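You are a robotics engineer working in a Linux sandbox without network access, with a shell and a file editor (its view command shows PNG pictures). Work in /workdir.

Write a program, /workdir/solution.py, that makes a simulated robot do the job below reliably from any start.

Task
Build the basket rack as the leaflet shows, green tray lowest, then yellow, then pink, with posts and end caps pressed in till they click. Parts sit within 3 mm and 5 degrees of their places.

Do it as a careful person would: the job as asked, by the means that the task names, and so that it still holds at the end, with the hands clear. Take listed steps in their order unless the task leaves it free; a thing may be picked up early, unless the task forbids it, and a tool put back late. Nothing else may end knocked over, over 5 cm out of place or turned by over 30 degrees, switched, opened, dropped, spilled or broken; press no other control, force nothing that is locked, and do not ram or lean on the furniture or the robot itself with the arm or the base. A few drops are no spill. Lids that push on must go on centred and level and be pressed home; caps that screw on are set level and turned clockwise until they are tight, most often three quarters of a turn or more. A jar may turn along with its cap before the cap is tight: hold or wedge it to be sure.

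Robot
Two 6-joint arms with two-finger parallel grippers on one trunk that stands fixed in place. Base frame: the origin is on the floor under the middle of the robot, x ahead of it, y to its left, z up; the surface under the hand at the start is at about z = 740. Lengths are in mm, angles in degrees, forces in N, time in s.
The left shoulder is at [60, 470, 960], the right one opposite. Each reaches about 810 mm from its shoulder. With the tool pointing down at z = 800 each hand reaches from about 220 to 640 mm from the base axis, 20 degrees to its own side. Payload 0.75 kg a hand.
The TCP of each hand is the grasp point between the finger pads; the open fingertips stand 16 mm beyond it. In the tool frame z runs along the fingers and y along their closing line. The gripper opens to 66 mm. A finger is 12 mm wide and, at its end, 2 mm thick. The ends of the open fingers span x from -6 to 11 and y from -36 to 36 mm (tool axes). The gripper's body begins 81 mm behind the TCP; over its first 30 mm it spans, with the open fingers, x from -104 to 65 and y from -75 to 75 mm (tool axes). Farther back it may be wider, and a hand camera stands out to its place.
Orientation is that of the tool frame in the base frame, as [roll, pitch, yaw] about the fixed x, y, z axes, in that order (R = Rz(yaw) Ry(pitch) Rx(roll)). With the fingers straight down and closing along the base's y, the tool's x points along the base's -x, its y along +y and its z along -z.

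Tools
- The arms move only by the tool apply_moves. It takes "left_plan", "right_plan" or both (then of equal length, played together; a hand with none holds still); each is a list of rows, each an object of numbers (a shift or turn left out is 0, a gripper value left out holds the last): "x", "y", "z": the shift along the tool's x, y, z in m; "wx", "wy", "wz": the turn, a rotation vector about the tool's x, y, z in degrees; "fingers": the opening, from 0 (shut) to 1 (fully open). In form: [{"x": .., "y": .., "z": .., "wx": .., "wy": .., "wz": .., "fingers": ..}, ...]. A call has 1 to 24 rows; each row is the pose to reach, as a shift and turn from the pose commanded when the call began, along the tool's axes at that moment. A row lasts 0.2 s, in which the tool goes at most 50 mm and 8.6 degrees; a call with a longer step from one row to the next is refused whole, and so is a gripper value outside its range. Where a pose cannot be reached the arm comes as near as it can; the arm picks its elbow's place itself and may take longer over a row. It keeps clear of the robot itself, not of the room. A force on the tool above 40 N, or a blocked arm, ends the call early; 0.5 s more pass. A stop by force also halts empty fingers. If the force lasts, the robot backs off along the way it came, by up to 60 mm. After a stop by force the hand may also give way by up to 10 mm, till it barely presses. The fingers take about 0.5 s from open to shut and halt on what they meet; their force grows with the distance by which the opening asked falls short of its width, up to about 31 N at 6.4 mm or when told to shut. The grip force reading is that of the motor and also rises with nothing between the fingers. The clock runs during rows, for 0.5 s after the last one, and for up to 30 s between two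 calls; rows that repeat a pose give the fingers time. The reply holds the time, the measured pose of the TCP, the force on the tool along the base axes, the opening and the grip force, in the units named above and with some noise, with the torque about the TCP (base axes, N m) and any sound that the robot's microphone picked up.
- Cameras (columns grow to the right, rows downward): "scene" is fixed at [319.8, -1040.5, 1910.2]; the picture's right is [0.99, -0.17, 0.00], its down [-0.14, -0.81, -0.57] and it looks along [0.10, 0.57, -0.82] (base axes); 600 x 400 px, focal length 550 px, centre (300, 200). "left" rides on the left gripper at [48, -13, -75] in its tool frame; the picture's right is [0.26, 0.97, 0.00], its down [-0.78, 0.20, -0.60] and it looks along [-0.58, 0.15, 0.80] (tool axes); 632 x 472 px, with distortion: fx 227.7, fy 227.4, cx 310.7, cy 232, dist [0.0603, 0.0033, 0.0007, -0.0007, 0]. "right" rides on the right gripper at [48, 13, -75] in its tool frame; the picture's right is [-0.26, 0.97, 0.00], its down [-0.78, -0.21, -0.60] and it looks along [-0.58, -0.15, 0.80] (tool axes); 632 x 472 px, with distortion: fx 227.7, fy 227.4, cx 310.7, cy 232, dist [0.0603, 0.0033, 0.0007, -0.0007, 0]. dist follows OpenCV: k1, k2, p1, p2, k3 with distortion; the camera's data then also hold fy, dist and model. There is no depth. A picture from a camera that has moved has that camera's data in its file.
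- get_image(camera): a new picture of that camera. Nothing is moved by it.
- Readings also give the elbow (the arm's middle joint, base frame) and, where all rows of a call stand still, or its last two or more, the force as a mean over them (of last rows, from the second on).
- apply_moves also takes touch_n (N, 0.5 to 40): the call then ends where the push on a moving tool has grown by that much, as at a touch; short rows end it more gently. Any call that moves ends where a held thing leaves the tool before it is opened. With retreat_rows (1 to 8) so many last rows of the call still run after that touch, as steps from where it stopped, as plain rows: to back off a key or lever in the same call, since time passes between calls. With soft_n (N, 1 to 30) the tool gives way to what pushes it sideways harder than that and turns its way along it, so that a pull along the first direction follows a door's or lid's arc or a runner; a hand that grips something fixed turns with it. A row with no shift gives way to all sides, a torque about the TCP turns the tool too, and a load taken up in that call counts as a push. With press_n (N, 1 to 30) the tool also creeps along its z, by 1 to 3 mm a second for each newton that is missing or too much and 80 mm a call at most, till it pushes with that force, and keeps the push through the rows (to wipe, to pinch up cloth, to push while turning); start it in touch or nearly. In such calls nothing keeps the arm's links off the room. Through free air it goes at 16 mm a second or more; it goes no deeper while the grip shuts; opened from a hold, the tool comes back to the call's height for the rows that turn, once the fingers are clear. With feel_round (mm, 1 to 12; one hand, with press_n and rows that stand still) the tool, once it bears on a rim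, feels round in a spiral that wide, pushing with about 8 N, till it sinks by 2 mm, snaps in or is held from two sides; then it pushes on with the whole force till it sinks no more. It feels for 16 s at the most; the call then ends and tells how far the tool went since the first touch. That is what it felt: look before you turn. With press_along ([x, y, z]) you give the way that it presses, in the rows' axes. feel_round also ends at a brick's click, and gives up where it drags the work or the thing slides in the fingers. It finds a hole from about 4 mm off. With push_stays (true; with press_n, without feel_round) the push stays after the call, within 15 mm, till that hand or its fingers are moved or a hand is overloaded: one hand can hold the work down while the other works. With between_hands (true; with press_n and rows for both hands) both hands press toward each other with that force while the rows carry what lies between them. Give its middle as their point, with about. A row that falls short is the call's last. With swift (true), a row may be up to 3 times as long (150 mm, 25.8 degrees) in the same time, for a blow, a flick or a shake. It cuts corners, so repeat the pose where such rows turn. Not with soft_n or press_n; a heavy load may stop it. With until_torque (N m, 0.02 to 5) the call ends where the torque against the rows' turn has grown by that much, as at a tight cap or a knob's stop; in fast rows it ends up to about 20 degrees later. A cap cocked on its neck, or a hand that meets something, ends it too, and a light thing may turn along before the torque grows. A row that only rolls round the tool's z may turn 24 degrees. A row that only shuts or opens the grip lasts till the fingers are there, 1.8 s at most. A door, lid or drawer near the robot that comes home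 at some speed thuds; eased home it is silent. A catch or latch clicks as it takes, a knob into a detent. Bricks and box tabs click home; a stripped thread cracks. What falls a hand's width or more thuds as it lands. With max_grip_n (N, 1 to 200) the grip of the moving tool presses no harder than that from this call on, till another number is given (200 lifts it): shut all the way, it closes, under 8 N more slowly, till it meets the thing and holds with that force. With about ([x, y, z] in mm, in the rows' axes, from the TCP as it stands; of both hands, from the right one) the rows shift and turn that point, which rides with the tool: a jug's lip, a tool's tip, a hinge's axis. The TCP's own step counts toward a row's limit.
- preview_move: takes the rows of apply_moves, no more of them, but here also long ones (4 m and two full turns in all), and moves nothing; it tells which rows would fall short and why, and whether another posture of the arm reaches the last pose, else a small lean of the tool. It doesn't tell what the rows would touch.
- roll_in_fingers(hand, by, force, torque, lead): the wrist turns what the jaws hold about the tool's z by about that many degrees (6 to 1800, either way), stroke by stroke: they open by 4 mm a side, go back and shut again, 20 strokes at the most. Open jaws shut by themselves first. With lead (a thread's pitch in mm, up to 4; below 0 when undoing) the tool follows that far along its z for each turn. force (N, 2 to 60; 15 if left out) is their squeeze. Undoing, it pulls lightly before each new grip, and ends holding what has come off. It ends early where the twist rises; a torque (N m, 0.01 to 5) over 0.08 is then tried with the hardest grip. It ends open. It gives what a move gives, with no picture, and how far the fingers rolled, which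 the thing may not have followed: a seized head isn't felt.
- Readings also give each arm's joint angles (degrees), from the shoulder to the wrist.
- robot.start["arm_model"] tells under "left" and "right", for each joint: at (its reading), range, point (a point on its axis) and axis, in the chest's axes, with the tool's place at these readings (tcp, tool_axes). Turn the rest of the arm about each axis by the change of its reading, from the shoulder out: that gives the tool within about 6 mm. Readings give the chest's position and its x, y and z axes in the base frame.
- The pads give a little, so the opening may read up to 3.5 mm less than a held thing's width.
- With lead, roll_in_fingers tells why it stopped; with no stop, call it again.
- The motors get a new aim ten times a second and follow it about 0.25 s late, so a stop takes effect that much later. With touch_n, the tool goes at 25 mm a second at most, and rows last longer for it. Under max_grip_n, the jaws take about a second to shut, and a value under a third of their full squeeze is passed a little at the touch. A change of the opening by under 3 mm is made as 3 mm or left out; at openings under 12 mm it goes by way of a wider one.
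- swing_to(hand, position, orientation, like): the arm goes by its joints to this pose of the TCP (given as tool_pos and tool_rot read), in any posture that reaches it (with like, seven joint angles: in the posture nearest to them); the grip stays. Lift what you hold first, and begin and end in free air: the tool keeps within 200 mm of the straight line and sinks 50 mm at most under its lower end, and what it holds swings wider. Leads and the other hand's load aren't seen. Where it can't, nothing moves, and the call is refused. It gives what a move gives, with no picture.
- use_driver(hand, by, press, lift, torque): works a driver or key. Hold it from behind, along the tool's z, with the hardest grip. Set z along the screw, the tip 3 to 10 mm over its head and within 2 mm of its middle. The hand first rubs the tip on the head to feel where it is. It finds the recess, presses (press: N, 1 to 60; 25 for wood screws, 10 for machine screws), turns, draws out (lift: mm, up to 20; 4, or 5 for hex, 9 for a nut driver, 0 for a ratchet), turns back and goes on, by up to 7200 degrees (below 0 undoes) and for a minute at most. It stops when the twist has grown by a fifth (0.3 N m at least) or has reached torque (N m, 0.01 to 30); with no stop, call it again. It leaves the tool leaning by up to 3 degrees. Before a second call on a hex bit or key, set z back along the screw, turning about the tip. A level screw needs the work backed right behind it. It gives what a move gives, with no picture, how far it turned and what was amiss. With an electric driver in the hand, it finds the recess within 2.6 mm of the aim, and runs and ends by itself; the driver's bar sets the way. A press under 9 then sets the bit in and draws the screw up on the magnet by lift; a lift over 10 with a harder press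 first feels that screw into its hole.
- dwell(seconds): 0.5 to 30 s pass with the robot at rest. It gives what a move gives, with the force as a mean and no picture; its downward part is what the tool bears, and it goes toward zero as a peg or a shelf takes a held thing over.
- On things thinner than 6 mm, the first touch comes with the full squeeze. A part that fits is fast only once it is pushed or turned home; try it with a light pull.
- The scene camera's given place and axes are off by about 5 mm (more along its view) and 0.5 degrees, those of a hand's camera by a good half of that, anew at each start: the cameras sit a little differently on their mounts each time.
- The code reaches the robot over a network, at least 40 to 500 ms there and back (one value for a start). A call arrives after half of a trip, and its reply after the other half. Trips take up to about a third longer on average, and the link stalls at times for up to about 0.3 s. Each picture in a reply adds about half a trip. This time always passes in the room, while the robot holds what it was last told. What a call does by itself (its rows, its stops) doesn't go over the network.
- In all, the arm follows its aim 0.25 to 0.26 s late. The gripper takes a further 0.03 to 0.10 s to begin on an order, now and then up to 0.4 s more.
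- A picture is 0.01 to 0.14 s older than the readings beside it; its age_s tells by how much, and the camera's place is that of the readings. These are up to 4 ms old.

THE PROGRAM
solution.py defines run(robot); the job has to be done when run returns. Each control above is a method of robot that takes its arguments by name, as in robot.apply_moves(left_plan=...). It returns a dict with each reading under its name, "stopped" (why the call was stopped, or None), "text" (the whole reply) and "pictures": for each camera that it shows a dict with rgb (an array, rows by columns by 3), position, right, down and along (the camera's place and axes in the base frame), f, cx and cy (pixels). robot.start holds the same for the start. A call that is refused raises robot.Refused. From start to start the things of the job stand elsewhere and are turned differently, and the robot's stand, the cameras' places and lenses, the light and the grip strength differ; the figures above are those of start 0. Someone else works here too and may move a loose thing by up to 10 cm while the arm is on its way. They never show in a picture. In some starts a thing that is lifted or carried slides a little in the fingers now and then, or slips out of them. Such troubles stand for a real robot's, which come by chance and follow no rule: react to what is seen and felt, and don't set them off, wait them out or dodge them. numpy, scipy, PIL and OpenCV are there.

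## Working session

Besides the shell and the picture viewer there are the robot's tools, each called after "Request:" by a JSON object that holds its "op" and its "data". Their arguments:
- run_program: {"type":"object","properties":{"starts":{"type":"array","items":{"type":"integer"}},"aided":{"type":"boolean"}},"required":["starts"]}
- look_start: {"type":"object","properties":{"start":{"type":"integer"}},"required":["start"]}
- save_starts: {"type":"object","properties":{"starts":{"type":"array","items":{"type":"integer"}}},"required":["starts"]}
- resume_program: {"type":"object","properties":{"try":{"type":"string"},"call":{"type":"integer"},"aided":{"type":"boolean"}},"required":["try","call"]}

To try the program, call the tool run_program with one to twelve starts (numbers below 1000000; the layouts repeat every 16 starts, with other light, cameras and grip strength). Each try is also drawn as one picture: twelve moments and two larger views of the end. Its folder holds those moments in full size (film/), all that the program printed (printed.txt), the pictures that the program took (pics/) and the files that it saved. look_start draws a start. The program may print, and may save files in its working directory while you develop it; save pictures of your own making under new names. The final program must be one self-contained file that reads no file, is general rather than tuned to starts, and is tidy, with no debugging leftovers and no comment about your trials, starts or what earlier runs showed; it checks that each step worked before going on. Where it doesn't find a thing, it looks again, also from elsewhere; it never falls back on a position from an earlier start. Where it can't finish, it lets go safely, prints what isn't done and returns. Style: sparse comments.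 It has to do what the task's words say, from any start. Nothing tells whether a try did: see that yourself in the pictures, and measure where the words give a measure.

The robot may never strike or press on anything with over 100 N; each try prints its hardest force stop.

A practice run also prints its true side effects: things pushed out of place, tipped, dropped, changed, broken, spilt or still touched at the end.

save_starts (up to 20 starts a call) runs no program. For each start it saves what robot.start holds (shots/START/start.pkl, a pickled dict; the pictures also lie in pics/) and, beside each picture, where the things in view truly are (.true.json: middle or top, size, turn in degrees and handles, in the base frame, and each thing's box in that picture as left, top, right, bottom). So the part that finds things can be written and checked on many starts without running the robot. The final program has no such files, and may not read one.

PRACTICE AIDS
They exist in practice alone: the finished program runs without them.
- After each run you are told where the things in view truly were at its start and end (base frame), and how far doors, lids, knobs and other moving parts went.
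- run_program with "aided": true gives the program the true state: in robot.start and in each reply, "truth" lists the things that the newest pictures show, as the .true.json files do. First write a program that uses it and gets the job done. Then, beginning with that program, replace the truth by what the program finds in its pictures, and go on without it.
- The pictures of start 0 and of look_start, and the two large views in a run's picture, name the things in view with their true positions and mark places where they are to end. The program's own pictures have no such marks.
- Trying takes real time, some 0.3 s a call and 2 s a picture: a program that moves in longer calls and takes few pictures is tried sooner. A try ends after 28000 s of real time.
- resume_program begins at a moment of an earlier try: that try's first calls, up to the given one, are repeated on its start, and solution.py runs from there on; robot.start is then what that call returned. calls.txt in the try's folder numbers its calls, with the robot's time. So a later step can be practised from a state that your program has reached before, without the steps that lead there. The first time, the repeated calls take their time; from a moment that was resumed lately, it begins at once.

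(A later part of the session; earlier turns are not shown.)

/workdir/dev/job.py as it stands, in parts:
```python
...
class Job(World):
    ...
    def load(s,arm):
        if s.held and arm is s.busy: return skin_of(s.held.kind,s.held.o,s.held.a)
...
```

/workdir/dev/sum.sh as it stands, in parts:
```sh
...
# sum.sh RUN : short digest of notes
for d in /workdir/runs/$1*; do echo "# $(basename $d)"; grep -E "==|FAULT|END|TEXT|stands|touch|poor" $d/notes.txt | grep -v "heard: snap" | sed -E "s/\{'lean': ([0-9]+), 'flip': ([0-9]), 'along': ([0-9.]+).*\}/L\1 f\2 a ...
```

```bash
cd /workdir; cat dev/plan.py
```

```text
def block(lo,hi,step):
    G=np.stack(np.meshgrid(*[np.linspace(a,b,int((b-a)/step)+2) for a,b in zip(lo,hi)]),-1).reshape(-1,len(lo))
    return G[((G==lo)|(G==hi)).any(1)]
def finger_points():
    Z=[17.5,14,10,6,2,-3,-9,-16,-24,-33,-44,-55]; at=[-55,-40,-20,0,17.5]; P=[]
    for z in Z:
        x0,x1,t=(np.interp(z,at,f) for f in ([-28,-22,-14,-6.5,-1.5],[27,23,17,11,7.5],[26,23,18,10,2]))
        P+=[[x,y,z] for x in np.linspace(x0,x1,3 if z<8 else 2) for y in (0,t)]
    return np.array(P)
JAW=finger_points(); TIPS=np.array([[-1.5,0,17.5],[7.5,0,17.5]])
def tube(r,zs,n=10): return np.array([[r*np.cos(t),r*np.sin(t),z] for z in zs for t in np.arange(n)*2*np.pi/n])
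BODY={h:np.vstack([block([-27,-75,-100],[20,75,-73],18),block([-20,-50,-73],[20,50,-58],20),block([30,0,-98],[66,26,-72],16)*[1,s,1],
                   block([-110,-21,-135],[-45,21,-83],20),tube(38,range(-120,-250,-20))]) for h,s in (('right',1),('left',-1))}
def jaws(w): J=JAW+[0,w/2,0]; return np.vstack([J,J*[1,-1,1]])
TRAY=[([0,0,4.5],[122,72,4.5])]+[b for s in (-1,1) for b in (([0,80*s,13],[90,8,13]),([131*s,0,22],[9,88,22]),([114*s,76,22],[26,12,22]),([114*s,-76,22],[26,12,22]))]
TRAY_SKIN=np.array([[u,v,z] for z in (0,22,44) for u in np.linspace(-140,140,21) for v in np.linspace(-88,88,13) if z==0 or abs(u)==140 or abs(v)==88])
TRAY_SKIN[(np.abs(TRAY_SKIN[:,:2])==[140,88]).all(1),:2]*=[.97,.955]
SOCKETS=np.array([[u,v,44] for u in (-126.2,126.2) for v in (-73.9,73.9)]); TIER=110.3; SPIGOT=7.25
def frame(a): e=basis(a); return np.column_stack([e[0],e[1],a])
def slab(p,R,c,half,give=0): return p+R@c,R,half,False,give
def rod(c,a,r,long,give=0): return c,frame(a),[r,1e3,long/2],True,give
def solid_of(part,give=0):
    return rod(part.c,part.a,10.5 if part.kind=='post' else 11,part.long,give)
def skin_of(kind,o,a): return o+tube(10.5,np.linspace(0,85,8) if kind=='post' else (0,10,20),6)@frame(a).T
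class Room:
    """Boxes and cylinders that the hand has to keep clear of."""
    def __init__(s,solids): s.c,s.R,s.half,s.round,s.give=[np.array(t) for t in zip(*solids)]; s.size=np.abs(s.R*np.where(s.half>500,s.half[:,:1],s.half)[:,None]).sum(2)
    def gap(s,P,most=20):
        k=((s.c+s.size+most>P.min(0))&(s.c-s.size-most<P.max(0))).all(1)
        if not k.any(): return most
        q=np.abs((P-s.c[k,None])@s.R[k]); r=s.round[k]; q[r,:,0]=np.hypot(q[r,:,0],q[r,:,1]); q-=s.half[k,None]
        d=np.sqrt((np.maximum(q,0)**2).sum(2))+np.minimum(q.max(2),0)
        return min(most,(d.min(1)+s.give[k]).min())
    def hand(s,h,p,R,w,load=None,fingers=True):
        """Least clearance of the hand and its load; the body needs 5 mm more than the fingers."""
        B=BODY[h]@R.T+p; g=min(s.gap(B,25),B[:,2].min()-TABLE)-5
        if fingers and g>-5: g=min(g,s.gap(jaws(w)@R.T+p))
        if load is not None and g>-5: g=min(g,s.gap(load@R.T+p))
        return g
    def posture(s,arm,q,w,load=None):
        """Least clearance of the whole arm, and the height of its lowest point."""
        p,R=fkx(arm.h,q,arm.x); low=(jaws(w) if load is None else np.vstack([jaws(w),load]))@R[2]
        return np.array([min(s.hand(arm.h,p,R,w,load),s.gap(forearm(arm.h,q),55)-35),low.min()+p[2]])
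def forearm(h,q):
    return SH[h]+(Ry(q[1]+A1)[:,2]*L1+np.arange(0,L2+1,30)[:,None]*Ry(q[1]+q[2])[:,2])@Rz(q[0]).T
def arm_solids(arm,q):
    p,R=fkx(arm.h,q,arm.x); F=forearm(arm.h,q)
    return [rod(p-R[:,2]*20,R[:,2],56,76),rod(p-R[:,2]*130,R[:,2],80,145),slab(p,R,[-20,0,-105],[90,25,35]),rod(F.mean(0),unit(F[-1]-F[0]),45,360)]
def bearing(d): return np.degrees(np.arctan2(d[1],d[0]))
def flat(t,z=TABLE): return np.array([t[0],t[1],z]),Rz(t[2])
def plan_of(p,R): return np.array([p[0],p[1],bearing(R[:,0])])
def raised(arm,q,dz):
    p,R=fkx(arm.h,q,arm.x)
    for pull in (0,.3,.6,1):
        t=arm.solve(p+UP*dz-Rz(q[0])[:,0]*dz*pull,R)
        if t is not None and np.abs(t-q).max()<60: return t
def route(arm,room,start,goal,w,load=None):
    """Joint path that keeps clear and high, save where it leaves the start and nears the goal."""
    ends=[(fk(arm.h,q)[0],room.posture(arm,q,w,load)-[1.5,4]) for q in (start,goal)]; known={}
    def clear(a,b):
        key=a.tobytes()+b.tobytes()
        if key not in known:
            n=int(max(np.abs(b-a)*[1,1,.8,.4,.4,.4])/2)+1
            known[key]=all((room.posture(arm,q,w,load)>=np.min([[16,TABLE+100]]+[g+.2*np.linalg.norm(fk(arm.h,q)[0]-p) for p,g in ends],0)).all()
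                           for q in (a+(b-a)*i/n for i in range(1,n+1)))
        return known[key]
    ups=[[[]]+[[t] for t in (raised(arm,q,dz) for dz in (50,110,190)) if t is not None] for q in (start,goal)]
    drawn=[np.array([q[0],-25,85,0,100,q[5]]) for q in (start,goal)]; dice=np.random.default_rng(0)
    for _ in range(4):
        ways=[[start]+a+mid+b+[goal] for a in ups[0] for b in ups[1] for mid in ([],[np.mean(drawn,0)],drawn)]
        for way in sorted(ways,key=lambda way:np.linalg.norm(np.diff(way,axis=0)*[1,1,1,.4,.4,.2],axis=1).sum()):
            if all(clear(a,b) for a,b in zip(way,way[1:])): return way[1:]
        for up,q in zip(ups,(start,goal)):
            aside=(q+dice.normal(0,1,6)*[10,10,12,15,15,15]-[0,12,0,0,0,0] for _ in range(60))
            up+=[[t] for t in aside if within(t,6) and t[2]<155 and t[4]>11 and (clear(q,t) if q is start else clear(t,q))][:3]
def squeeze(gap): return np.inf if gap<-1.5 else .05*max(0,8-gap)**2
def hold_R(a,r,lean,flip):
    """Tool axes for a round part with axis a, gripped from the side opposite r; lean 0 is from its top."""
    c,s=np.cos(np.radians(lean)),np.sin(np.radians(lean)); z=r*s-a*c; x=(a*s+r*c)*(1 if flip else -1)
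    return np.array([x,[z[1]*x[2]-z[2]*x[1],z[2]*x[0]-z[0]*x[2],z[0]*x[1]-z[1]*x[0]],z]).T
def grip_pose(part,g):
    r=unit(g['r']-part.a*(g['r']@part.a)); R=hold_R(part.a,r,g['lean'],g['flip']); at=part.o+g['along']*part.a
    if part.kind=='cap' and part.a[2]>-.7: p=at+r-R@TIPS[(TIPS@R.T@part.a).argmin()]
    elif abs(part.a[2])>.7 and part.kind=='post': p=at-R@[3,0,3]
    else:
        p=at-R@[3,0,8]; p=p+r*(g['deep']-((p+TIPS@R.T-at)@r).max())
    return p+R[:,1]*g.get('aside',0),R
def grip_styles(part):
    """Ways to hold a part, each with the variants that clutter may call for."""
    if abs(part.a[2])>.7:
        down=part.a[2]<0
        for lean in ((130,140) if down else (25,35,45,55,62)):
            along=(11 if down else 8.75) if part.kind=='cap' else 17 if down else 68 if lean<50 else 60
            for flip in (0,1):
                for az in range(0,360,15):
                    yield abs(lean-45)/20*(not down)+2*flip,dict(r=Rz(az)[:,0],lean=lean,flip=flip,along=along,deep=6,rise=False),[(0,34,0),(.5,27,0)]
        return
    for lean in (50,60,68,90,112):
        for flip in (0,1):
            for side,deep in ((0,8.5),(0,5.5),(10,6.5),(-10,6.5),(18,4.7),(-18,4.7)):
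                for along in ((58,44,70,30) if part.kind=='post' else (8.5,)):
                    cost=2*flip+abs(lean-57)/25+(8.5-deep)*.3+abs(side)/25+abs(along-58)/15*(part.kind=='post')
                    yield cost,dict(r=rv(side*part.a)@-UP,lean=lean,flip=flip,along=along,deep=deep,rise=True),[(0,34,0),(.4,26,0),(1,26,3),(1,26,-3)]
def way_in(g,p,R):
    """Where the hand looks from, and where it starts its last approach."""
    back=-unit(g['r']) if g['rise'] else -R[:,2]
    return p+back*38+UP*(25 if g['rise'] else 35)-unit(R[:,2]*[1,1,0]+1e-9)*15,p+back*38
def try_grip(arm,room,part,g,variants):
    p,R=grip_pose(part,g); look,pre=way_in(g,p,R); Q=[arm.solve(t,R) for t in (p,pre,look,p+UP*45)]
    if any(q is None for q in Q) or np.ptp(Q,axis=0).max()>45: return None
    best=None
    for extra,w,aside in variants:
        if best and extra>=best[0]: break
        t=p+R[:,1]*aside
        if part.kind=='post' or abs(part.a[2])<.7:
            if (jaws(w)@R[2]).min()+t[2]<part.c[2]-9.6 and g['rise']: continue
        gap=room.hand(arm.h,t,R,w)
        for s in (t+(pre-p)*.3,pre,look):
            if gap>-1.5: gap=min(gap,room.hand(arm.h,s,R,w))
        cost=extra+squeeze(gap)
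        if cost<(best[0] if best else np.inf): best=cost,dict(g,w=w,aside=aside,gap=gap,q=Q[2])
    return best and (best[0]+max(map(strain,Q[:2]))+arm.regret(p,R),best[1])
def held_as(part,g):
    p,R=grip_pose(part,dict(g,aside=0)); return Part(part.kind,R.T@(part.o-p),R.T@part.a)
def turns(held,a):
    """Tool axes that point a held part along a, all the way round it."""
    R=frame(a)@frame(held.a).T
    return [rv(a*t)@R for t in range(0,360,10)]
def seat_way(held,H,R):
    p=H-R@held.o; back=unit(R[:,2]*[1,1,0]+1e-9)
    return p-UP*SPIGOT,p+UP*14,p+UP*45-back*55,p-R[:,2]*38+UP*8
def blindness(arm,held):
    """Cost of a grip that leaves the socket outside the hand's picture."""
    p,R=arm.eye(); c=(held.o-held.a*5-p)@R
    return 2*ramp(abs(c[1])/c[2],.8,.92)
def plan_seat(arm,room,held,H,limit=np.inf):
    out=[]
    for R in turns(held,UP):
        way=seat_way(held,H,R); q=arm.solve(way[0],R)
        if q is None: continue
        Q=[q]+[arm.solve(p,R) for p in way[1:]]
        if any(t is None for t in Q) or np.ptp(Q,axis=0).max()>60: continue
        out.append((strain(q)+strain(Q[1])*.5+strain(Q[2])*.3+arm.regret(way[0],R),len(out),R,way,Q[2]))
    best=limit,None,None
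    for cost,_,R,way,q in sorted(out):
        if cost>=best[0]: break
        gap=room.hand(arm.h,way[0],R,32,fingers=held.kind=='post')
        for p in way[2:]:
            if gap>-1.5: gap=min(gap,room.hand(arm.h,p,R,32))
        if cost+squeeze(gap-3)<best[0]: best=cost+squeeze(gap-3),R,q
    return best
def plan_grip(arm,room,part,then=None,limit=np.inf):
    """Cheapest grip on a part, counting what then(held) asks for the way on."""
    best=limit,None; later={}
    for cost,g,variants in sorted(grip_styles(part),key=lambda t:t[0]):
        if cost>=best[0]: break
        key=g['lean'],g['flip'],g['along'],g['deep']
        if cost+later.get(key,0)>=best[0]: continue
        found=try_grip(arm,room,part,g,variants)
        if not found: continue
        if key not in later: later[key]=then(held_as(part,g)) if then else 0
        if cost+found[0]+later[key]<best[0]: best=cost+found[0]+later[key],dict(found[1],variants=variants)
    return best
LOCK=31
class RimGrip:
    """A grip on a tray's rim, as the tray's pose in the tool frame. To lift, the tilted fingers lock against a short wall; to drag, they only pinch."""
    def __init__(s,side,lean,tilt,along=0):
        drag=tilt<LOCK; deep=11 if drag else 33
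        edge=np.array([along,-82.5,26] if side%180 else [along,-134.7+2*drag,44.2])
        T=Rz(side+90); X=rv([tilt,0,0]); R=X@toolR(180 if lean>0 else 0,abs(lean)); t=-X[:,2]
        p=edge-R@[3,0,0]; p=p+R[:,2]*(deep-((p+TIPS@R.T-edge)@t).max())/(R[:,2]@t)
        s.p,s.R,s.drag,s.pivot,s.w=-R.T@p,(T@R).T,drag,T@edge,27 if drag else 30
    def tool(s,p,R): Rt=R@s.R.T; return p-Rt@s.p,Rt
    def tray(s,p,R): return p+R@s.p,R@s.R
    def skin(s): return TRAY_SKIN@s.R.T+s.p
def rim_way(grip,pose):
    p,R=grip.tool(*pose); return [p,p-R[:,2]*22,p-R[:,2]*48,p-R[:,2]*48+UP*35],R
def rim_cost(arm,room,grip,pose):
    """Cost of coming to a tray's rim or leaving it."""
    way,R=rim_way(grip,pose); Q=[arm.solve(t,R) for t in way]
    if any(q is None for q in Q) or np.ptp(Q,axis=0).max()>50: return np.inf
    return squeeze(min(room.hand(arm.h,t,R,grip.w) for t in way))+max(map(strain,Q[:2]))+arm.regret(way[0],R)
def haul(arm,room,grip,start,goal):
    """Cost and joint path that take a held tray, kept level, from start to goal."""
    skin=grip.skin(); a,b=plan_of(*start),plan_of(*goal); b[2]=a[2]+(b[2]-a[2]+180)%360-180; best=np.inf,None
    low=max(start[0][2],goal[0][2]); heights=[low+1] if grip.drag else [max(low+dz,TABLE+40) for dz in (4,45,75,120)]
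    for i,z in enumerate(heights):
        for pull in (0,-20,20,-50,50) if grip.drag else (0,50,110,-50):
            extra=.3*i+abs(pull)/100
            if extra>=best[0]: continue
            corners=[flat(t,z) for t in (a,(a+b)/2-[pull,0,0],b)]
            legs=[arm.trace([grip.tool(*t) for t in leg],20) for leg in ([start,corners[0]],corners,[corners[2],goal])]
            if any(leg is None for leg in legs): continue
            across,down=([room.posture(arm,q,12,skin)[0] for q in leg[1:]] for leg in legs[1:])
            Q=legs[0]+legs[1][1:]+legs[2][1:]; cost=extra+squeeze(min(min(across)-8*(not grip.drag),*down))+.5*max(map(strain,Q))
            if cost<best[0]: best=cost,Q
    return best
```

```bash
cd /workdir; cat dev/find.py dev/rev.py dev/grid.py
```

```text
FINGER=np.array([[x,y,z] for z,x0,x1,t in ((18.5,-3,9,3),(0,-8,12,11),(-20,-16,19,19),(-40,-23,24,24),(-55,-29,28,27),(-68,-29,28,27)) for x in (x0,x1) for y in (-1,t)],float)
MAPX,MAPY=np.meshgrid(np.arange(200,1000,2.),np.arange(-880,560,2.),indexing='ij')
def ramp(x,a,b): return np.clip((x-a)/(b-a),0,1)
def unhidden(v):
    if not hasattr(v,'open'):
        m=np.ones((v.h,v.w),np.uint8); p,R=v.tool
        for s in (1,-1):
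            u=v.proj(((FINGER+[0,v.width/2,0])*[1,s,1])@R.T+p).clip(-3000,3000)
            cv2.fillConvexPoly(m,cv2.convexHull(u.astype(np.int32)),0)
        v.open=m
    return v.open
def mask_out(v,P):
    P=P[(P-v.p)@v.R[:,2]>10]
    if len(P)<3: return
    hull=cv2.convexHull(v.proj(P).clip(-3000,3000).round().astype(np.int32))
    cv2.fillConvexPoly(unhidden(v),hull,0); cv2.polylines(unhidden(v),[hull],True,0,4)
def tones(rgb):
    L=np.log(rgb.astype(np.float32)+4); return np.stack([L[...,0]-L[...,1],L[...,1]-L[...,2],L[...,1]],-1)
def wood_tone(views):
    T=np.vstack([tones(v.rgb[::4,::4])[unhidden(v)[::4,::4]>0] for v in views]); t=np.array([.24,.36,4.8])
    for r in (.16,.1,.06): t=np.median(T[(np.hypot(*(T[:,:2]-t[:2]).T)<r)&(T[:,2]>4.2)],0)
    return t.astype(np.float32)
KINDS=('green','yellow','pink','white','pale','tan','wood')
def kinds(v,wood):
    a,b,l=np.moveaxis(tones(cv2.GaussianBlur(v.rgb,(0,0),.7))-wood,-1,0); lit=ramp(l,-1.1,-.8); gold=b-.7*a; mild=ramp(a,-.42,-.34)*lit
    pale=ramp(a,-.07,-.13)*ramp(b,.04,-.03)*mild
    K=[ramp(a,-.35,-.48)*lit,ramp(a,-.02,-.08)*ramp(gold,.16,.22)*mild,ramp(a,-.08,0)*ramp(b,-.15,-.25)*lit,
       pale*ramp(b,-.04,-.12)*ramp(l,-.05,.25),pale,ramp(gold,.02,.08)*ramp(gold,.28,.2)*ramp(a,-.22,-.17)*ramp(l,-.1,.15),ramp(a,-.13,-.07)*ramp(abs(b),.18,.12)*lit]
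    return (np.stack(K,-1)*255).astype(np.uint8)
def top_map(views,z,names,X=MAPX,Y=MAPY):
    S=0; W=0; P=np.stack([X,Y,0*X+z],-1).astype(np.float32); ch=[KINDS.index(n) for n in names]
    for v in views:
        d=P-v.p.astype(np.float32); c=d@v.R.astype(np.float32); u=v.pix(c).astype(np.float32); r=np.linalg.norm(d,axis=2)
        w=cv2.remap(unhidden(v),u[...,0],u[...,1],cv2.INTER_NEAREST)*(c[...,2]>30)*ramp(-d[...,2]/r,.4,.8)*(200/r)**2
        S=S+cv2.remap(np.ascontiguousarray(v.kinds[...,ch]),u[...,0],u[...,1],cv2.INTER_LINEAR).reshape(*X.shape,-1)*w[...,None]/255; W=W+w
    return np.moveaxis(S/(W[...,None]+.02),-1,0).astype(np.float32),W

def box(a,b,du=0): return lambda u,v:(abs(u-du)<=a)&(abs(v)<=b)
def disc(r): return lambda u,v:np.hypot(u,v)<=r
def match(M,inner,outer,size,angles=(0,),against=1,step=2):
    """How well a shape fits at each cell of a map, and at which turn."""
    X,Y=np.meshgrid(*[np.arange(-(size//step),size//step+1)*step]*2,indexing='ij'); S=[]
    for t in np.radians(angles):
        u,v=X*np.cos(t)+Y*np.sin(t),Y*np.cos(t)-X*np.sin(t); i=inner(u,v); o=outer(u,v)&~i
        S.append(cv2.filter2D(M,-1,(i/i.sum()-against*o/o.sum()).astype(np.float32),borderType=cv2.BORDER_CONSTANT))
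    return np.max(S,0),np.asarray(angles)[np.argmax(S,0)]
def peak(S,A,X,Y):
    k=np.unravel_index(S.argmax(),S.shape); return S[k],np.array([X[k],Y[k],A[k]],float)
def local(t,X,Y):
    c,s=np.cos(np.radians(t[2])),np.sin(np.radians(t[2])); return (X-t[0])*c+(Y-t[1])*s,(Y-t[1])*c-(X-t[0])*s
def rough_tray(views,colour,z=TABLE):
    X,Y=MAPX[::2,::2],MAPY[::2,::2]; M=top_map(views,z+18,[colour],X,Y)[0][0]
    return peak(*match(M,box(138,86),box(156,104),190,np.arange(0,180,4),.7,4),X,Y)
def furniture(views):
    """The table's near, right and left edges, the leaflet's foot and the two holders."""
    (wood,white),W=top_map(views,TABLE+2,['wood','white']); x,y=MAPX[:,0],MAPY[0]
    step=lambda f:np.convolve(f,np.r_[np.ones(10),-np.ones(10)],'same')[10:-10]
    near=x[10:][step(wood[x<450][:,abs(y+150)<400].mean(1)).argmax()]; s=step(wood[(x>near+10)&(x<near+150)].mean(0)); y=y[10:-10]
    edges=near,y[y<-500][s[y<-500].argmax()],y[y>200][s[y>200].argmin()]
    white=white*(MAPX>near+200)
    score,leaflet=peak(*match(white[::2,::2],box(6,210,6),box(14,222,-2),226,np.arange(-40,41,2),1,4),MAPX[::2,::2],MAPY[::2,::2])
    tan=top_map(views,TABLE+24,['tan'])[0][0]*(MAPX>near)*(MAPY>edges[1])*(MAPY<edges[2]); holders=[]
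    bar=lambda u,v:box(100,17)(u,v)&(np.hypot(u%55-27.5,v)>12)
    S,A=match(tan,bar,box(110,27),116,np.arange(80,101,1))
    for _ in range(2):
        s,t=peak(S,A,MAPX,MAPY); holders.append(t); S[box(215,60)(*local(t,MAPX,MAPY))]=0
    return edges,leaflet if score>.4 else None,holders
def seen_in(views,c,n=5):
    out=[]
    for v in views:
        d=(c-v.p)@v.R; u=np.round(v.pix(d)).astype(int)
        if d[2]>30 and (u>12).all() and (u<[v.w-12,v.h-12]).all() and unhidden(v)[u[1],u[0]]: out.append((np.linalg.norm(d)**2/(v.p[2]-c[2]+1e-6),len(out),v))
    return [v for d,_,v in sorted(out) if d>0][:n]
def in_sight(floor=0):
    def keep(v,u,X):
        u=np.round(u).astype(int).clip(0,[v.w-1,v.h-1]); return (unhidden(v)[u[:,1],u[:,0]]>0)&(X[:,2]>floor)&((u>3)&(u<[v.w-4,v.h-4])).all(1)
    return keep
class Part:
    def __init__(s,kind,o,a,good=1):
        s.kind,s.o,s.a,s.good=kind,np.array(o,float),unit(a),good; s.shape,s.long=(POST,85.1) if kind=='post' else (CAP,21.)
    @property
    def c(s): return s.o+s.a*s.long/2
    def __repr__(s): return f'{s.kind}{s.c.round().astype(int)}{s.a.round(2).tolist()}:{s.good:.2f}'
    def refit(s,views,sig=(3,3,1),tilt=3,reach=(6,4,3,2)):
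        V=seen_in(views,s.c+s.a*s.long*.3*(s.a[2]>.7))
        if not V: return Part(s.kind,s.o,s.a,0)
        floor=s.o[2]+28 if s.kind=='post' and s.a[2]>.7 else 0
        f=fit_round(s.shape,s.o,s.a,[(v,v.p,v.R) for v in V],sig,tilt,s.long/2,reach,in_sight(floor))
        return Part(s.kind,f['o'],f['a'],f['good'])
    def settle(s,views,wide=False):
        """The best fit of a lying post, either way round, from starts along and beside it."""
        starts=[s.a*d+np.cross(s.a,UP)*e for d in ((0,7,-7,14,-14) if wide else (0,7,-7)) for e in ((0,9,-9) if wide else (0,))]
        return max((Part(s.kind,p.o+d,p.a).refit(views,(3,3,1.5),3+3*wide) for p in (s,s.turned()) for d in starts),key=lambda p:p.good)
    def turned(s): return Part(s.kind,s.o+s.a*s.long,-s.a,s.good)
    def covers(s,X,Y,r):
        t=np.clip((X-s.c[0])*s.a[0]+(Y-s.c[1])*s.a[1],-s.long/2+6,s.long/2-6); return np.hypot(X-s.c[0]-t*s.a[0],Y-s.c[1]-t*s.a[1])<r
def best_fit(starts,views,enough=.75):
    """The best of the fits from these starts; the first is taken if it is good enough."""
    first=starts[0].refit(views,(3,3,1.5),3)
    if first.good>enough: return first
    return max([first]+[p.refit(views,(4,4,4),10).refit(views,(2,2,2),5,(3,2)) for p in starts[1:]],key=lambda p:p.good-.05*(p is not first))
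def find_parts(views,free,upright,z,tumbled):
    """Posts and caps on a floor at height z; if tumbled, also in the poses that a fall leaves them in."""
    i,j=np.nonzero(free); part=np.s_[max(0,i.min()-30):i.max()+30,max(0,j.min()-30):j.max()+30]; X,Y,free,upright=(M[part] for M in (MAPX,MAPY,free,upright)); parts=[]
    pale=top_map(views,z+87,['pale'],X,Y)[0][0]; low=top_map(views,z+60,['pale'],X,Y)[0][0]
    S,A=match(pale,disc(9),lambda u,v:(np.hypot(u,v)>13)&disc(19)(u,v),20,against=.7); S*=free*upright*ramp(cv2.blur(low,(5,5)),.15,.4)
    while S.max()>.55:
        s,t=peak(S,A,X,Y); S[np.hypot(X-t[0],Y-t[1])<18]=0; p=Part('post',[t[0],t[1],z+3],UP).refit(views,(3,3,2),1)
        if s+p.good>1.25 and p.good>.45: parts.append(p)
    if tumbled:
        for v in views:
            for p in parts: mask_out(v,outline(p.shape,p.o,p.a,v.p)[0])
    white=top_map(views,z+11,['white'],X,Y)[0][0]
    S,A=match(white,box(41,8),lambda u,v:box(50,17)(u,v)&~box(44,12)(u,v),54,np.arange(0,180,5),.6); S*=free
    while S.max()>.5-.15*tumbled:
        s,t=peak(S,A,X,Y); S[np.hypot(X-t[0],Y-t[1])<12]=0
        if white[box(41,8)(*local(t,X,Y))].mean()<.7-.2*tumbled: continue
        axes=[Rz(t[2])@Ry(slope)[:,0] for slope in (0,14,-14,28,-28)[:5 if tumbled else 1]]
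        p=best_fit([Part('post',np.r_[t[:2],z+10.5+40*abs(a[2])]-42.5*a,a) for a in axes],views)
        p=p.settle(views)
        if p.good>.3+.1*tumbled: parts.append(p); white[p.covers(X,Y,13)]=0; S[p.covers(X,Y,17)]=0
    S,A=match(white,disc(9),lambda u,v:(np.hypot(u,v)>14)&disc(20)(u,v),20); S*=free
    while S.max()>.5:
        s,t=peak(S,A,X,Y); S[np.hypot(X-t[0],Y-t[1])<18]=0
        axes=[UP]+([-UP]+[Rz(az)@Ry(-20)[:,0] for az in range(0,360,45)] if tumbled else [])
        p=best_fit([Part('cap',np.r_[t[:2],z+10.5]-10.5*a,a) for a in axes],views)
        if s+p.good>1.1 and p.good>.5*tumbled: parts.append(p)
    return parts

POST=([(7.25,0),(7.25,10.45),(85.1,10.45),(85.1,0)],[(0,0),(0,7),(1.7,8.2),(7.25,8.2),(7.25,0)])
CAP=([(7.25,0),(7.25,11),(15,11),(18,9.5),(20.2,6),(21,0)],POST[1])
def basis(a):
    e=unit(np.cross(a,[0,0,1.] if abs(a[2])<.9 else [1.,0,0])); return e,np.cross(a,e)
def contour(profile,o,a,eye,step=1.5):
    d=eye-o; zc=d@a; e1=d-zc*a; rho=max(np.linalg.norm(e1),1e-6); e1=e1/rho; e2=np.cross(a,e1)
    P=np.array(profile,float); D=np.diff(P,axis=0); nr,nz=D[:,0],-D[:,1]
    phi=np.arccos(np.clip((nr*P[:-1,1]+nz*(P[:-1,0]-zc))/(np.maximum(nr,1e-9)*rho),-1,1))
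    S=[]
    for k in range(len(D)):
        if 0<phi[k]<np.pi:
            n=int(np.ceil(np.hypot(*D[k])/step)); t=(np.arange(n)+.5)/n
            S+=[(*(P[k]+u*D[k]),phi[k],*D[k],0) for u in t]
        if k+1<len(D):
            w=phi[k+1]-phi[k]; n=int(np.ceil(abs(w)*P[k+1,1]/step*1.5))
            S+=[(*P[k+1],phi[k]+w*(i+.5)/n,0,0,1) for i in range(n)]
    S=np.array(S); S=np.vstack([S,S*[1,1,-1,1,1,1]]); c,s=np.cos(S[:,2:3]),np.sin(S[:,2:3]); r=c*e1+s*e2
    X=o+S[:,:1]*a+S[:,1:2]*r; T=S[:,3:4]*a+S[:,4:5]*r+S[:,5:6]*(c*e2-s*e1)
    m=np.cross(X-eye,T); m/=np.linalg.norm(m,axis=1)[:,None]
    return X,m*np.sign(((X-X.mean(0))*m).sum(1))[:,None]
def outline(shape,o,a,eye,step=1.5):
    C=[contour(p,o,a,eye,step) for p in shape]
    if len(C)==1: return C[0]
    keep=[((C[i][0]-eye)@C[1-i][1].T).max(1)>.25 for i in (0,1)]
    return np.vstack([c[0][k] for c,k in zip(C,keep)]),np.vstack([c[1][k] for c,k in zip(C,keep)])
TINT=np.array([[.58,.58,.58],[1.4,-1.4,0],[.8,.8,-1.6]],np.float32)
def strips(v,u,n,reach):
    if not hasattr(v,'tint'): v.tint=cv2.GaussianBlur(v.rgb.astype(np.float32),(0,0),.5)@TINT.T
    t=np.arange(-reach-1,reach+1.01,.5); side=n[:,::-1]*[1,-1]; S=0
    for k in (-1,0,1):
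        g=((u+k*side)[:,None]+t[:,None]*n[:,None]).astype(np.float32)
        S=S+cv2.remap(v.tint,g[...,0],g[...,1],cv2.INTER_CUBIC,borderMode=cv2.BORDER_REPLICATE)/3
    return t[1:-1],np.linalg.norm(S[:,2:]-S[:,:-2],axis=2),S
def edges(v,pc,Rc,X,m,reach):
    u=v.pix((X-pc)@Rc); n=v.pix((X+.1*m-pc)@Rc)-u; k=np.linalg.norm(n,axis=1)*10; n/=k[:,None]/10
    t,g,S=strips(v,u,n,reach); mid=g[:,1:-1]
    sc=np.where((mid>=g[:,:-2])&(mid>g[:,2:]),np.minimum(mid,40)**.7,0)*np.exp(-.5*(t[1:-1]/(.8*reach))**2)
    j=sc.argmax(1)+1; i=np.arange(len(j)); l,c,r=g[i,j-1],g[i,j],g[i,j+1]
    d=t[j]+.25*np.clip((l-r)/np.minimum(l-2*c+r,-1e-6),-1,1)
    ok=(sc.max(1)>0)&(u>3).all(1)&(u<[v.w-4,v.h-4]).all(1)&(((X-pc)@Rc[:,2])>15)
    return d,np.where(ok,np.clip((c-3)/12,0,1),0),k,u,n
def fit_round(shape,o,a,cams,sig=(3,3,3),tilt=5,pivot=0,reach=(8,5,3,2,2),keep=None,bias=.1,show=None):
    c0=o+pivot*a; a0=a; B=np.array(basis(a0)); x=np.zeros(6); W=np.zeros((6,6))
    W[:3,:3]=np.diag(1/np.array(sig,float)**2) if np.ndim(sig)==1 else np.linalg.inv(sig)
    W[3:5,3:5]=np.eye(2)/np.radians(tilt)**2 if np.ndim(tilt)==0 else B@np.linalg.inv(tilt)@B.T; W[5,5]=1/bias**2
    for R in reach:
        c=c0+x[:3]; a=Rot.from_rotvec(x[3:5]@B).apply(a0); J=[]; E=[]; G=[]; T=[]
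        for v,pc,Rc in cams:
            X,m=outline(shape,c-pivot*a,a,pc)
            d,w,k,u,n=edges(v,pc,Rc,X,m,R)
            if keep is not None: s=keep(v,u,X); X,m,d,w,k,u,n=[t[s] for t in (X,m,d,w,k,u,n)]
            J.append(np.column_stack([np.column_stack([m,np.cross(X-c,m)@B.T])*k[:,None],np.ones(len(k))])); E.append(d-x[5]); G.append(w); T.append(abs(m@a)>.35)
            if show is not None and R==reach[-1]: show[id(v)]=(u,n,d,w)
        J,E,G=np.vstack(J),np.concatenate(E),np.concatenate(G); dx=np.zeros(6)
        for s in np.geomspace(R/2,max(.35,R/8),5):
            r=E-J@dx; w=G/(1+(r/s)**2)**2; H=J.T@(J*w[:,None])+W
            dx=np.linalg.solve(H,J.T@(w*E)-W@x)
        x+=dx
    a=Rot.from_rotvec(x[3:5]@B).apply(a0); r=E-J@dx; hit=G*(np.abs(r)<.8); T=np.concatenate(T)
    return dict(o=c0+x[:3]-pivot*a,a=a,bias=x[5],good=hit.sum()/(len(r)+1),ends=hit[T].sum()/(T.sum()+1),n=len(r))

from scipy.spatial import cKDTree
from scipy.optimize import least_squares
from scipy import ndimage as ndi
PITCH=np.array([13.9,13.23]); GRID_Z=9.0
CHAN={'green':np.array([-.4,1,0]),'yellow':np.array([.8,.2,-.2]),'pink':np.array([.7,-1,1.3])}
def cell_kind(i,j):
    a,b=np.abs(i),np.abs(j+.5)
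    k=np.where((a<=8)&(b<5)&~((a==0)&(b<1))&(a+b<12),2,0)
    return np.where((k==2)&(a+b>11),1,k)
def cell_xyz(ij): return np.column_stack([ij[:,0]*PITCH[0],(ij[:,1]+.5)*PITCH[1],np.full(len(ij),GRID_Z)])
def grid_blobs(v,colour,p,R,k=2.0,half=(170,120)):
    U,V=np.meshgrid(np.arange(-half[0],half[0],1/k),np.arange(-half[1],half[1],1/k))
    c=(np.stack([U,V,0*U+GRID_Z],-1)@R.T+p-v.p)@v.R
    px=v.pix(c).astype(np.float32)
    ch=v.rgb.astype(np.float32)@CHAN[colour].astype(np.float32)
    a=cv2.remap(ch,px[...,0],px[...,1],cv2.INTER_CUBIC,borderValue=0); a[c[...,2]<10]=0
    a=cv2.GaussianBlur(a,(0,0),.5*k)
    n=int(11*k)|1
    top=cv2.morphologyEx(a,cv2.MORPH_CLOSE,np.ones((n,n),np.uint8))
    d=(top-a)/np.maximum(top,25)
    peak=cv2.dilate(d,np.ones((n,n),np.uint8))
    m=(d>.5*peak)&(peak>.2)&(top>25)
    cnt,lab,st,cen=cv2.connectedComponentsWithStats(m.astype(np.uint8),connectivity=4)
    w=np.clip(d/np.maximum(peak,.01)-.35,0,.4); lab2=cv2.dilate(lab.astype(np.float32),np.ones((3,3),np.uint8)).astype(int)
    W=np.bincount(lab2.ravel(),w.ravel(),cnt)+1e-9
    u=np.bincount(lab2.ravel(),(w*U).ravel(),cnt)/W; vv=np.bincount(lab2.ravel(),(w*V).ravel(),cnt)/W
    ar=st[:,4]/k/k; ok=(ar>14)&(ar<90)&(st[:,2]<12.5*k)&(st[:,3]<12.5*k)&(st[:,4]>.5*st[:,2]*st[:,3]); ok[0]=False
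    uv=np.column_stack([u,vv])[ok]
    rays=(np.column_stack([uv,np.full(len(uv),GRID_Z)])@R.T+p-v.p)@v.R
    return uv,rays/rays[:,2:],ar[ok],(a,top,d,m)
def lattice(uv):
    tree=cKDTree(uv); pr=tree.query_pairs(18,output_type='ndarray'); d=uv[pr[:,1]]-uv[pr[:,0]]
    d=d[np.hypot(*d.T)>10]
    if len(d)<12: return None
    ang=np.angle(np.exp(4j*np.arctan2(d[:,1],d[:,0])).sum())/4; L=np.median(np.hypot(*d.T))
    B=np.array([[np.cos(ang),np.sin(ang)],[-np.sin(ang),np.cos(ang)]])*L
    best={}; seen=set()
    for s in range(len(uv)):
        if s in seen: continue
        cells={(0,0):s}; used={s}; todo=[((0,0),B)]
        while todo:
            c,b=todo.pop(0)
            for ax,sg in ((0,1),(0,-1),(1,1),(1,-1)):
                nc=(c[0]+sg*(ax==0),c[1]+sg*(ax==1))
                if nc in cells: continue
                e,t=tree.query(uv[cells[c]]+sg*b[ax])
                if e<2.6 and t not in used:
                    nb=b.copy(); nb[ax]=.6*b[ax]+.4*sg*(uv[t]-uv[cells[c]]); cells[nc]=t; used.add(t); todo.append((nc,nb))
        seen|=used
        if len(cells)>len(best): best=cells
    if len(best)<12: return None
    return np.array(list(best.keys())),np.array(list(best.values()))
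def fit_pose(v,X,rays,p,R,it=8):
    Rc,pc=v.R.T@R,v.R.T@(p-v.p)
    for n in range(it):
        Y=X@Rc.T; c=Y+pc; z=c[:,2:]; e=(rays[:,:2]-c[:,:2]/z)
        Jp=np.zeros((len(X),2,3)); Jp[:,0,0]=Jp[:,1,1]=1/z[:,0]; Jp[:,:,2]=-c[:,:2]/z**2
        J=np.concatenate([Jp,np.cross(Y[:,None,:],Jp)],2)
        r=np.hypot(*e.T)*z[:,0]; w=z[:,0]/np.sqrt(1+(r/max(.3,2*np.median(r)))**4)
        Jw=(J*w[:,None,None]).reshape(-1,6); x=np.linalg.lstsq(Jw,(e*w[:,None]).ravel(),rcond=None)[0]
        pc=pc+x[:3]; Rc=Rot.from_rotvec(x[3:]).as_matrix()@Rc
    return v.R@pc+v.p,v.R@Rc,r
HULL=np.array([[[-141,-89,17],[141,89,27]],[[-128,-79,6],[128,79,27]],[[88,-89,-1],[141,89,45]],[[-141,-89,-1],[-88,89,45]]],float)
FLANGE=np.array([[u,s*84,26] for s in (-1,1) for u in range(-80,81,8)]+[[s*135,w,44] for s in (-1,1) for w in range(-64,65,8)],float)
def outline_misses(v,colour,p,R,shifts):
    own=v.kinds[...,KINDS.index(colour)]>128; bare=(v.kinds[...,KINDS.index('wood')]>128)&(unhidden(v)>0)
    px=np.argwhere(own[2::4,2::4])[:,::-1]*4+2
    if len(px)==0: return np.zeros(len(shifts))
    d=v.rays(px)@v.R.T@R; d[np.abs(d)<1e-9]=1e-9; out=[]
    o=R.T@(v.p-p); far=(26-o[2])/d[:,2]; area=np.clip(far,0,400)**2*16/v.K[0,0]**2; close=(np.abs(o+d*far[:,None])[:,:2]<[215,160]).all(1)
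    for s in shifts:
        o=R.T@(v.p-p)+s; t=(HULL[:,:,None]-o)/d
        hit=(t.max(1).min(2)>np.maximum(t.min(1).max(2),0)).any(0)
        c=(FLANGE-o)@R.T@v.R; u=np.round(v.pix(c)).astype(int); u=u[(c[:,2]>15)&(u>=0).all(1)&(u<[v.w,v.h]).all(1)]
        out.append(area[~hit&close].sum()/60+.5*(bare&~own)[u[:,1],u[:,0]].sum())
    return np.array(out)
def find_grid(v,colour,p,R,sure=40,pivot=(0,0,0)):
    c0=p+R@pivot
    uv,rays,ar,_=grid_blobs(v,colour,p,R)
    lat=lattice(uv) if len(uv)>=12 else None
    if lat is None: return None
    ij,idx=lat; ij=ij+np.round(np.mean(uv[idx]/PITCH-[0,.5]-ij,0)).astype(int)
    p,R,r=fit_pose(v,cell_xyz(ij),rays[idx],p,R)
    uv,rays,ar,(a,top,d,m)=grid_blobs(v,colour,p,R)
    ij=np.round(uv/PITCH-[0,.5]).astype(int); ok=np.hypot(*(uv-cell_xyz(ij)[:,:2]).T)<1.5
    ij,rays,ar=ij[ok],rays[ok],ar[ok]
    if len(ij)<12: return None
    I,J=[g.ravel() for g in np.meshgrid(np.arange(-11,12),np.arange(-8,8))]
    c=np.round((cell_xyz(np.column_stack([I,J]))[:,:2]+[170,120])*2).astype(int)
    u=np.round(v.proj(cell_xyz(np.column_stack([I,J]))@R.T+p)).astype(int).clip(0,[v.w-1,v.h-1])
    solid=(d[c[:,1],c[:,0]]<.1)&(a[c[:,1],c[:,0]]>.55*np.median(top[m]))&(v.kinds[u[:,1],u[:,0],KINDS.index(colour)]>128)&(unhidden(v)[u[:,1],u[:,0]]>0)
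    D=np.array([(i,j) for i in range(-5,6) for j in range(-5,6)]); S=np.column_stack([D*PITCH,0*D[:,0]])
    cost=np.array([3.*(cell_kind(*(ij+e).T)==0).sum()+(cell_kind(I[solid]+e[0],J[solid]+e[1])==2).sum()*.5 for e in D])
    cost+=((p+(pivot-S)@R.T-c0)**2).sum(1)/sure**2
    few=np.argsort(cost)[:12]
    cost=cost[few]+outline_misses(v,colour,p,R,S[few])
    best=few[cost.argmin()]; ij=ij+D[best]; p=p-R@S[best]
    ok=(cell_kind(*ij.T)==2)
    if ok.sum()<12: return None
    p,R,r=fit_pose(v,cell_xyz(ij[ok]),rays[ok],p,R)
    return dict(p=p,R=R,n=int(ok.sum()),res=float(np.median(r)),margin=float(np.diff(np.sort(cost)[:2])[0]),cost=cost.min())
```

```bash
cd /workdir; cat dev/off.py dev/pv.py dev/ed.py; grep -nE "==|FAULT|TEXT" runs/026_start1/notes.txt | grep -v snap| sed -E "s/\{'lean': ([0-9]+), 'flip': ([0-9]), 'along': ([0-9.]+).*\}/L\1 f\2 a\3/" | cut -c1-200 | sed -n 7,24p
```

```text
import sys,glob,pickle,numpy as np,cv2
sys.path.insert(0,'/workdir'); import solution as S; from solution import *
np.set_printoptions(precision=1,suppress=True,linewidth=200)
class Fake:
    class Refused(Exception): pass
def load(run,call=None,idx=None):
    "Job in the state of the last checkpoint at or before call, readings of that call"
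    d=glob.glob(f'/workdir/runs/{run}')[0]; ST=pickle.load(open(d+'/states.pkl','rb')); L,D,X=pickle.load(open(d+'/log.pkl','rb'))
    st=ST[idx] if idx is not None else [t for t in ST if t['calls']<=call][-1]; call=call or st['calls']
    r=Fake(); r.start=[l[2] for l in L[:call] if l and 'left_tool_pos' in l[2]][-1]
    j=Job(r); restore(j,st); j.D=D; j.L=L; S.BOT[0]=j.bot; return j
def view(j,n):
    v=View.__new__(View); v.__dict__.update(j.D[n-1]); v.rgb=cv2.imdecode(v.rgb,1); v.kinds=kinds(v,j.bot.arm[v.hand].wood); return v
import sys,glob,pickle,numpy as np,cv2
# pv.py RUN i j k ... : montage of program pictures (1-based view numbers as in notes.txt); env CROP=x0,y0,x1,y1 K=zoom
import os
D=pickle.load(open(glob.glob(f'/workdir/runs/{sys.argv[1]}*/log.pkl')[0],'rb'))[1]
ims=[]
for i in sys.argv[2:]:
    im=cv2.imdecode(D[int(i)-1 if int(i)>0 else int(i)]['rgb'],1)[...,::-1]; im=np.clip(im*1.25,0,255).astype(np.uint8)
    if 'CROP' in os.environ:
        x0,y0,x1,y1=map(int,os.environ['CROP'].split(',')); k=float(os.environ.get('K',2)); im=cv2.resize(im[y0:y1,x0:x1],None,fx=k,fy=k,interpolation=cv2.INTER_CUBIC)
    im=np.ascontiguousarray(im); cv2.putText(im,i,(8,22),0,.7,(0,0,255),2); ims.append(im)
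n=2 if len(ims)<=4 else 3
while len(ims)%n and len(ims)>n: ims.append(ims[0]*0)
M=np.vstack([np.hstack(ims[i:i+n]) for i in range(0,len(ims),n)])
if M.shape[1]>1500: M=cv2.resize(M,None,fx=1500/M.shape[1],fy=1500/M.shape[1],interpolation=cv2.INTER_AREA)
cv2.imwrite('/workdir/v/a.png',M)
def sub(f,a,b,n=1):
    f=f'/workdir/dev/{f}.py'; s=open(f).read(); assert a in s,(f,a); open(f,'w').write(s.replace(a,b,n))
def cut(f,a,z,b):
    "replace from a up to (not including) z"
    f=f'/workdir/dev/{f}.py'; s=open(f).read(); i=s.index(a); j=s.index(z,i+1) if z else len(s); open(f,'w').write(s[:i]+b+s[j:])
69:168/41 == tray yellow left [134.7 -0. 44.2] [510.9 -98.7 882.3]
101:200/53 == fetch left post [348.1 90. 750.8] [1. -0.1 0.] L68 f0 a30 2
116:230/58 == fetch right post [361.2 -328.8 787.3] [-0. -0. 1.] L45 f0 a68 3
131:259/63 == fetch right post [348.2 -230.1 750.6] [-1. 0.1 0.] L60 f0 a58 0
133:264/64 FAULT out of reach
136:272/67 == fetch right post [352.2 -197.7 748.3] [-0.9 0.4 -0.] L60 f0 a58 0
138:276/68 FAULT out of reach
141:284/71 == fetch right post [348.3 -230.4 751.5] [-1. 0.1 0.] L50 f0 a58 0
142:287/71 FAULT out of reach
145:295/74 == fetch right post [352. -197.8 748.5] [-0.9 0.4 0.] L60 f0 a58 0
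147:299/75 FAULT out of reach
150:307/78 == fetch right post [348.4 -230.2 751.2] [-1. 0.1 0.] L60 f1 a58 0
169:340/84 == fetch right post [351.7 -198.6 751.5] [-0.9 0.4 0.] L60 f1 a58 1
184:369/89 == tray pink right [-134.7 0. 44.2] [510.8 -99.7 992.6]
222:408/103 == fetch left cap [446.2 118.3 751.] [0. 0. 1.] L55 f0 a8.75 2
237:438/108 == fetch left cap [453.7 71.9 751.1] [-0. -0. 1.] L45 f0 a8.75 3
252:462/113 == fetch right cap [364.1 -591.4 751.3] [0. 0. 1.] L45 f0 a8.75 0
267:491/118 == fetch right cap [298.3 -367.7 751.4] [0. 0. 1.] L45 f0 a8.75 1
```

```bash
cd /workdir; cat > /tmp/a.py <<'E'
import pickle,numpy as np
L=pickle.load(open('/workdir/runs/026_start1/log.pkl','rb'))[0]
for c in (264,276,287,299):
    n,kw,r=L[c-2] 
    for k in (c-3,c-2,c-1):
        n,kw,r=L[k]
        if 'out of reach' in r['text'] or r.get('stopped'):
            print(k,n,len(kw.get('right_plan',[])),r['right_tool_pos'],r['right_tool_rot'],r['right_joint angles'],r['left_tool_pos']); print([l for l in r['text'].split('\n') if 'reach' in l or 'short' in l])
E
python3 /tmp/a.py; for s in 3 4 8; do echo "# $s"; grep -E -B7 -A3 "FAULT" runs/026_start$s/notes.txt | sed -E "s/\{'lean': ([0-9]+), 'flip': ([0-9]), 'along': ([0-9.]+).*\}/L\1 f\2 a\3/" | cut -c1-130 | head -75; done
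```

```text
262 apply_moves 3 [322.7, -221.4, 798.1] [179.7, -31.3, -0.2] [57.6, 17.4, 0.0, 132.7, -66.9, 28.8, -62.3] [300.5, 518.4, 1048.8]
["right hand out of reach, approached as far as the arm can: row 2 (row 2: the arm would meet the robot's body; short by 4.0 mm and 0.0 degrees)"]
274 apply_moves 3 [327.5, -179.9, 801.3] [-179.0, -33.3, -21.6] [63.4, 25.4, 0.0, 116.8, -49.9, 45.6, -56.9] [300.3, 518.5, 1048.9]
["right hand out of reach, approached as far as the arm can: row 2 (row 2: the arm would meet the robot's body; short by 8.0 mm and 0.0 degrees)"]
285 apply_moves 3 [310.3, -213.8, 832.3] [-167.9, -39.4, -19.6] [65.2, 13.3, 0.0, 135.1, -74.2, 38.6, -36.1] [300.3, 518.6, 1049.0]
["right hand out of reach, approached as far as the arm can: row 1 (row 1: the arm would meet the robot's body; short by 6.0 mm and 7.0 degrees)"]
297 apply_moves 3 [327.8, -179.6, 800.0] [-179.4, -33.3, -21.4] [63.4, 25.8, 0.0, 116.5, -49.8, 45.7, -57.1] [300.2, 518.6, 1049.1]
["right hand out of reach, approached as far as the arm can: row 2 (row 2: the arm would meet the robot's body; short by 8.0 mm and 0.0 degrees)"]
# 3
290/70 TEXT heard: snap
291/70 press 20 [1.4 -0.1 -2.] [-0.7 1.1 24.]
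294/70 == fetch right post [421.5 -147.3 750.7] [-0.9 0.3 0.] L60 f0 a58 1
299/71 part [0.1 0.2 -0.7] 0.97
301/72 part [-0.1 -0.1 -0.4] 0.93
304/72 grip [-0.1 0.8 0.6] 19.6 5.7
304/72 TEXT stopped in row 6 (right hand): the held thing left the tool; the commanded pose is now the measured one
306/72 FAULT stopped in row 6 (right hand): the held thing left the tool; the commanded pose is now the measured one
315/75 rescan [400.9 -139.4 740.] 3
315/75 parts 2 4
315/75 == fetch right post [469.2 -182. 751.3] [-0.4 -0.9 0.] L68 f0 a44 1
--
439/107 == fetch right cap [528.3 -650. 751.1] [0. 0. 1.] L55 f0 a8.75 0
442/108 part [-0.5 0.4 0.5] 0.64
444/109 part [0. -0. 0.1] 0.72
450/109 grip [-0.4 -0.3 -0.6] 20.5 5.4
451/109 TEXT heard: thud
451/109 TEXT stopped in row 4 (right hand): the held thing left the tool; the commanded pose is now the measured one
452/109 TEXT heard: thud, thud
453/109 FAULT stopped in row 4 (right hand): the held thing left the tool; the commanded pose is now the measured one
461/112 rescan [529. -662. 740.] 3
461/112 parts 0 3
467/115 rescan [596. -632. 740.] 3
# 4
105/32 ring [-0.1 -0.3 0.1] 0.98 39
107/32 in [0.6 -0.9 5.9] [0.3 0.1 -6.7] [1.4 -0.8 0.9]
109/32 TEXT heard: snap
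110/32 press 12 [-0.1 0.3 -2.4] [1.1 -0.7 14.1]
113/32 == fetch right post [482.3 65.6 751.5] [-0. -1. 0.] L68 f0 a58 0
116/33 part [-0.3 0.4 -0.7] 0.97
118/34 part [0. -0. -0.] 0.52
118/34 FAULT the part is not where it was
127/37 rescan [482.3 65.6 751.5] 3
127/37 parts 7 4
127/37 == fetch right post [468.1 12.5 750.7] [-0.1 -1. 0.] L60 f0 a58 0
130/38 part [-0.4 0.2 -0.8] 0.93
132/39 part [0.1 -0.1 0.8] 0.89
138/39 FAULT the fingers did not reach the part
148/42 rescan [468.1 12.5 750.7] 3
148/42 parts 7 4
148/42 == fetch right post [468.9 12.8 750.6] [-0.1 -1. 0.] L50 f1 a70 0
--
225/59 grid g 37 9 3 1.6
225/59 ring [0. 0. 0.] 0.0 0
228/59 in [-0.3 2.1 5.5] [1.2 3. 0.7] [-2. -1.3 4.8]
231/60 held [-0. -0. -0.] 0.0 0.86 0.9
231/60 grid g 42 9 6 0.8
231/60 ring [0. 0. 0.] 0.0 0
234/60 in [-0.6 -0.8 5.] [0.6 0.4 0.6] [-4.6 -5.2 5.4]
235/60 FAULT the part does not enter the socket
239/61 held [1.5 -1.8 5.2] 4.4 0.83 0.66
241/62 held [0.3 -0. -0.4] 0.7 0.85 0.72
243/63 held [-0.1 0.1 0.] 0.2 0.97 0.93
--
454/110 part [-0.1 -0.4 0.7] 0.93
458/110 grip [-1.2 -0.2 -1.1] 19.4 6.5
462/111 held [-1.1 -0.2 -0.6] 0.3 0.91 0.93
462/111 grid y 76 10 9 2.2
466/112 held [-0. 0.1 -0.1] 0.1 0.93 0.95
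466/112 grid yellow None
466/112 ring [-0.3 0.3 0.1] 0.12 60
466/112 FAULT the socket is not where it was
469/113 held [0. -0.2 0.8] 1.6 0.92 0.92
471/114 held [-0. 0.3 -1.1] 1.7 0.91 0.86
473/115 held [0. -0. 0.] 0.0 0.92 0.86
473/115 rescan [599.7 -22.9 859.8] 3
473/115 parts 0 4
475/116 held [0. 0.1 -0.4] 0.2 0.94 0.9
475/116 grid y 102 10 2 0.6
479/117 held [-0. 0.1 -0.4] 0.2 0.9 0.9
479/117 grid yellow None
479/117 ring [-0.1 -0.4 0.1] 0.1 60
479/117 FAULT the socket is not where it was
483/118 held [-0. -0.2 0.9] 0.4 0.89 0.9
485/119 held [0. 0.1 -0.4] 0.2 0.88 0.82
487/120 held [0. -0. -0.2] 0.1 0.89 0.86
487/120 rescan [597.3 -23.4 859.5] 3
487/120 parts 0 4
489/121 held [-0. -0.1 0.3] 0.1 0.91 0.95
489/121 grid y 76 12 6 0.4
493/122 held [-0.1 -0. -0.] 0.0 0.92 0.93
493/122 grid yellow None
493/122 ring [-1. 0.2 0.1] 0.13 60
493/122 FAULT the socket is not where it was
493/122 END seated 7 top 1 faults 6 t 849.4 cpu 47
# 8
369/97 grid y 26 5 8 4.4
369/97 grid p 131 30 6 0.9
369/97 legs [1.8 -0.1 -0.4] [3.5 -0. -2.6] roll -0.7 [1.1 0.3 1.3]
373/98 grid p 132 28 7 1.3
373/98 put [554.4 -8.8 959.9] [-0.1 -0.1 93.4]
373/98 legs [1.6 -0.7 -2.9 1.6 0.2 -0.8 3.3 -0.6 -5.1 3.2 0.4 -3.]
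373/98 == tray pink left [134.7 -0. 44.2] [553.7 -7.4 992.6]
373/98 FAULT no place to see the rack from
375/98 rescan [553.7 -7.4 852.5] 0
375/98 == tray pink right [-134.7 0. 44.2] [553.7 -7.4 992.6]
375/98 FAULT no place to see the rack from
377/98 rescan [553.7 -7.4 852.5] 0
377/98 == tray pink left [134.7 -0. 44.2] [553.7 -7.4 992.6]
377/98 FAULT no place to see the rack from
379/98 rescan [553.7 -7.4 852.5] 0
379/98 == tray pink right [-134.7 0. 44.2] [553.7 -7.4 992.6]
379/98 FAULT no place to see the rack from
381/98 rescan [553.7 -7.4 852.5] 0
381/98 == tray pink left [134.7 -0. 44.2] [553.7 -7.4 992.6]
381/98 FAULT no place to see the rack from
383/98 rescan [553.7 -7.4 852.5] 0
383/98 == tray pink right [-134.7 0. 44.2] [553.7 -7.4 992.6]
383/98 FAULT no place to see the rack from
383/98 END seated 8 top 1 faults 6 t 594.6 cpu 29
```

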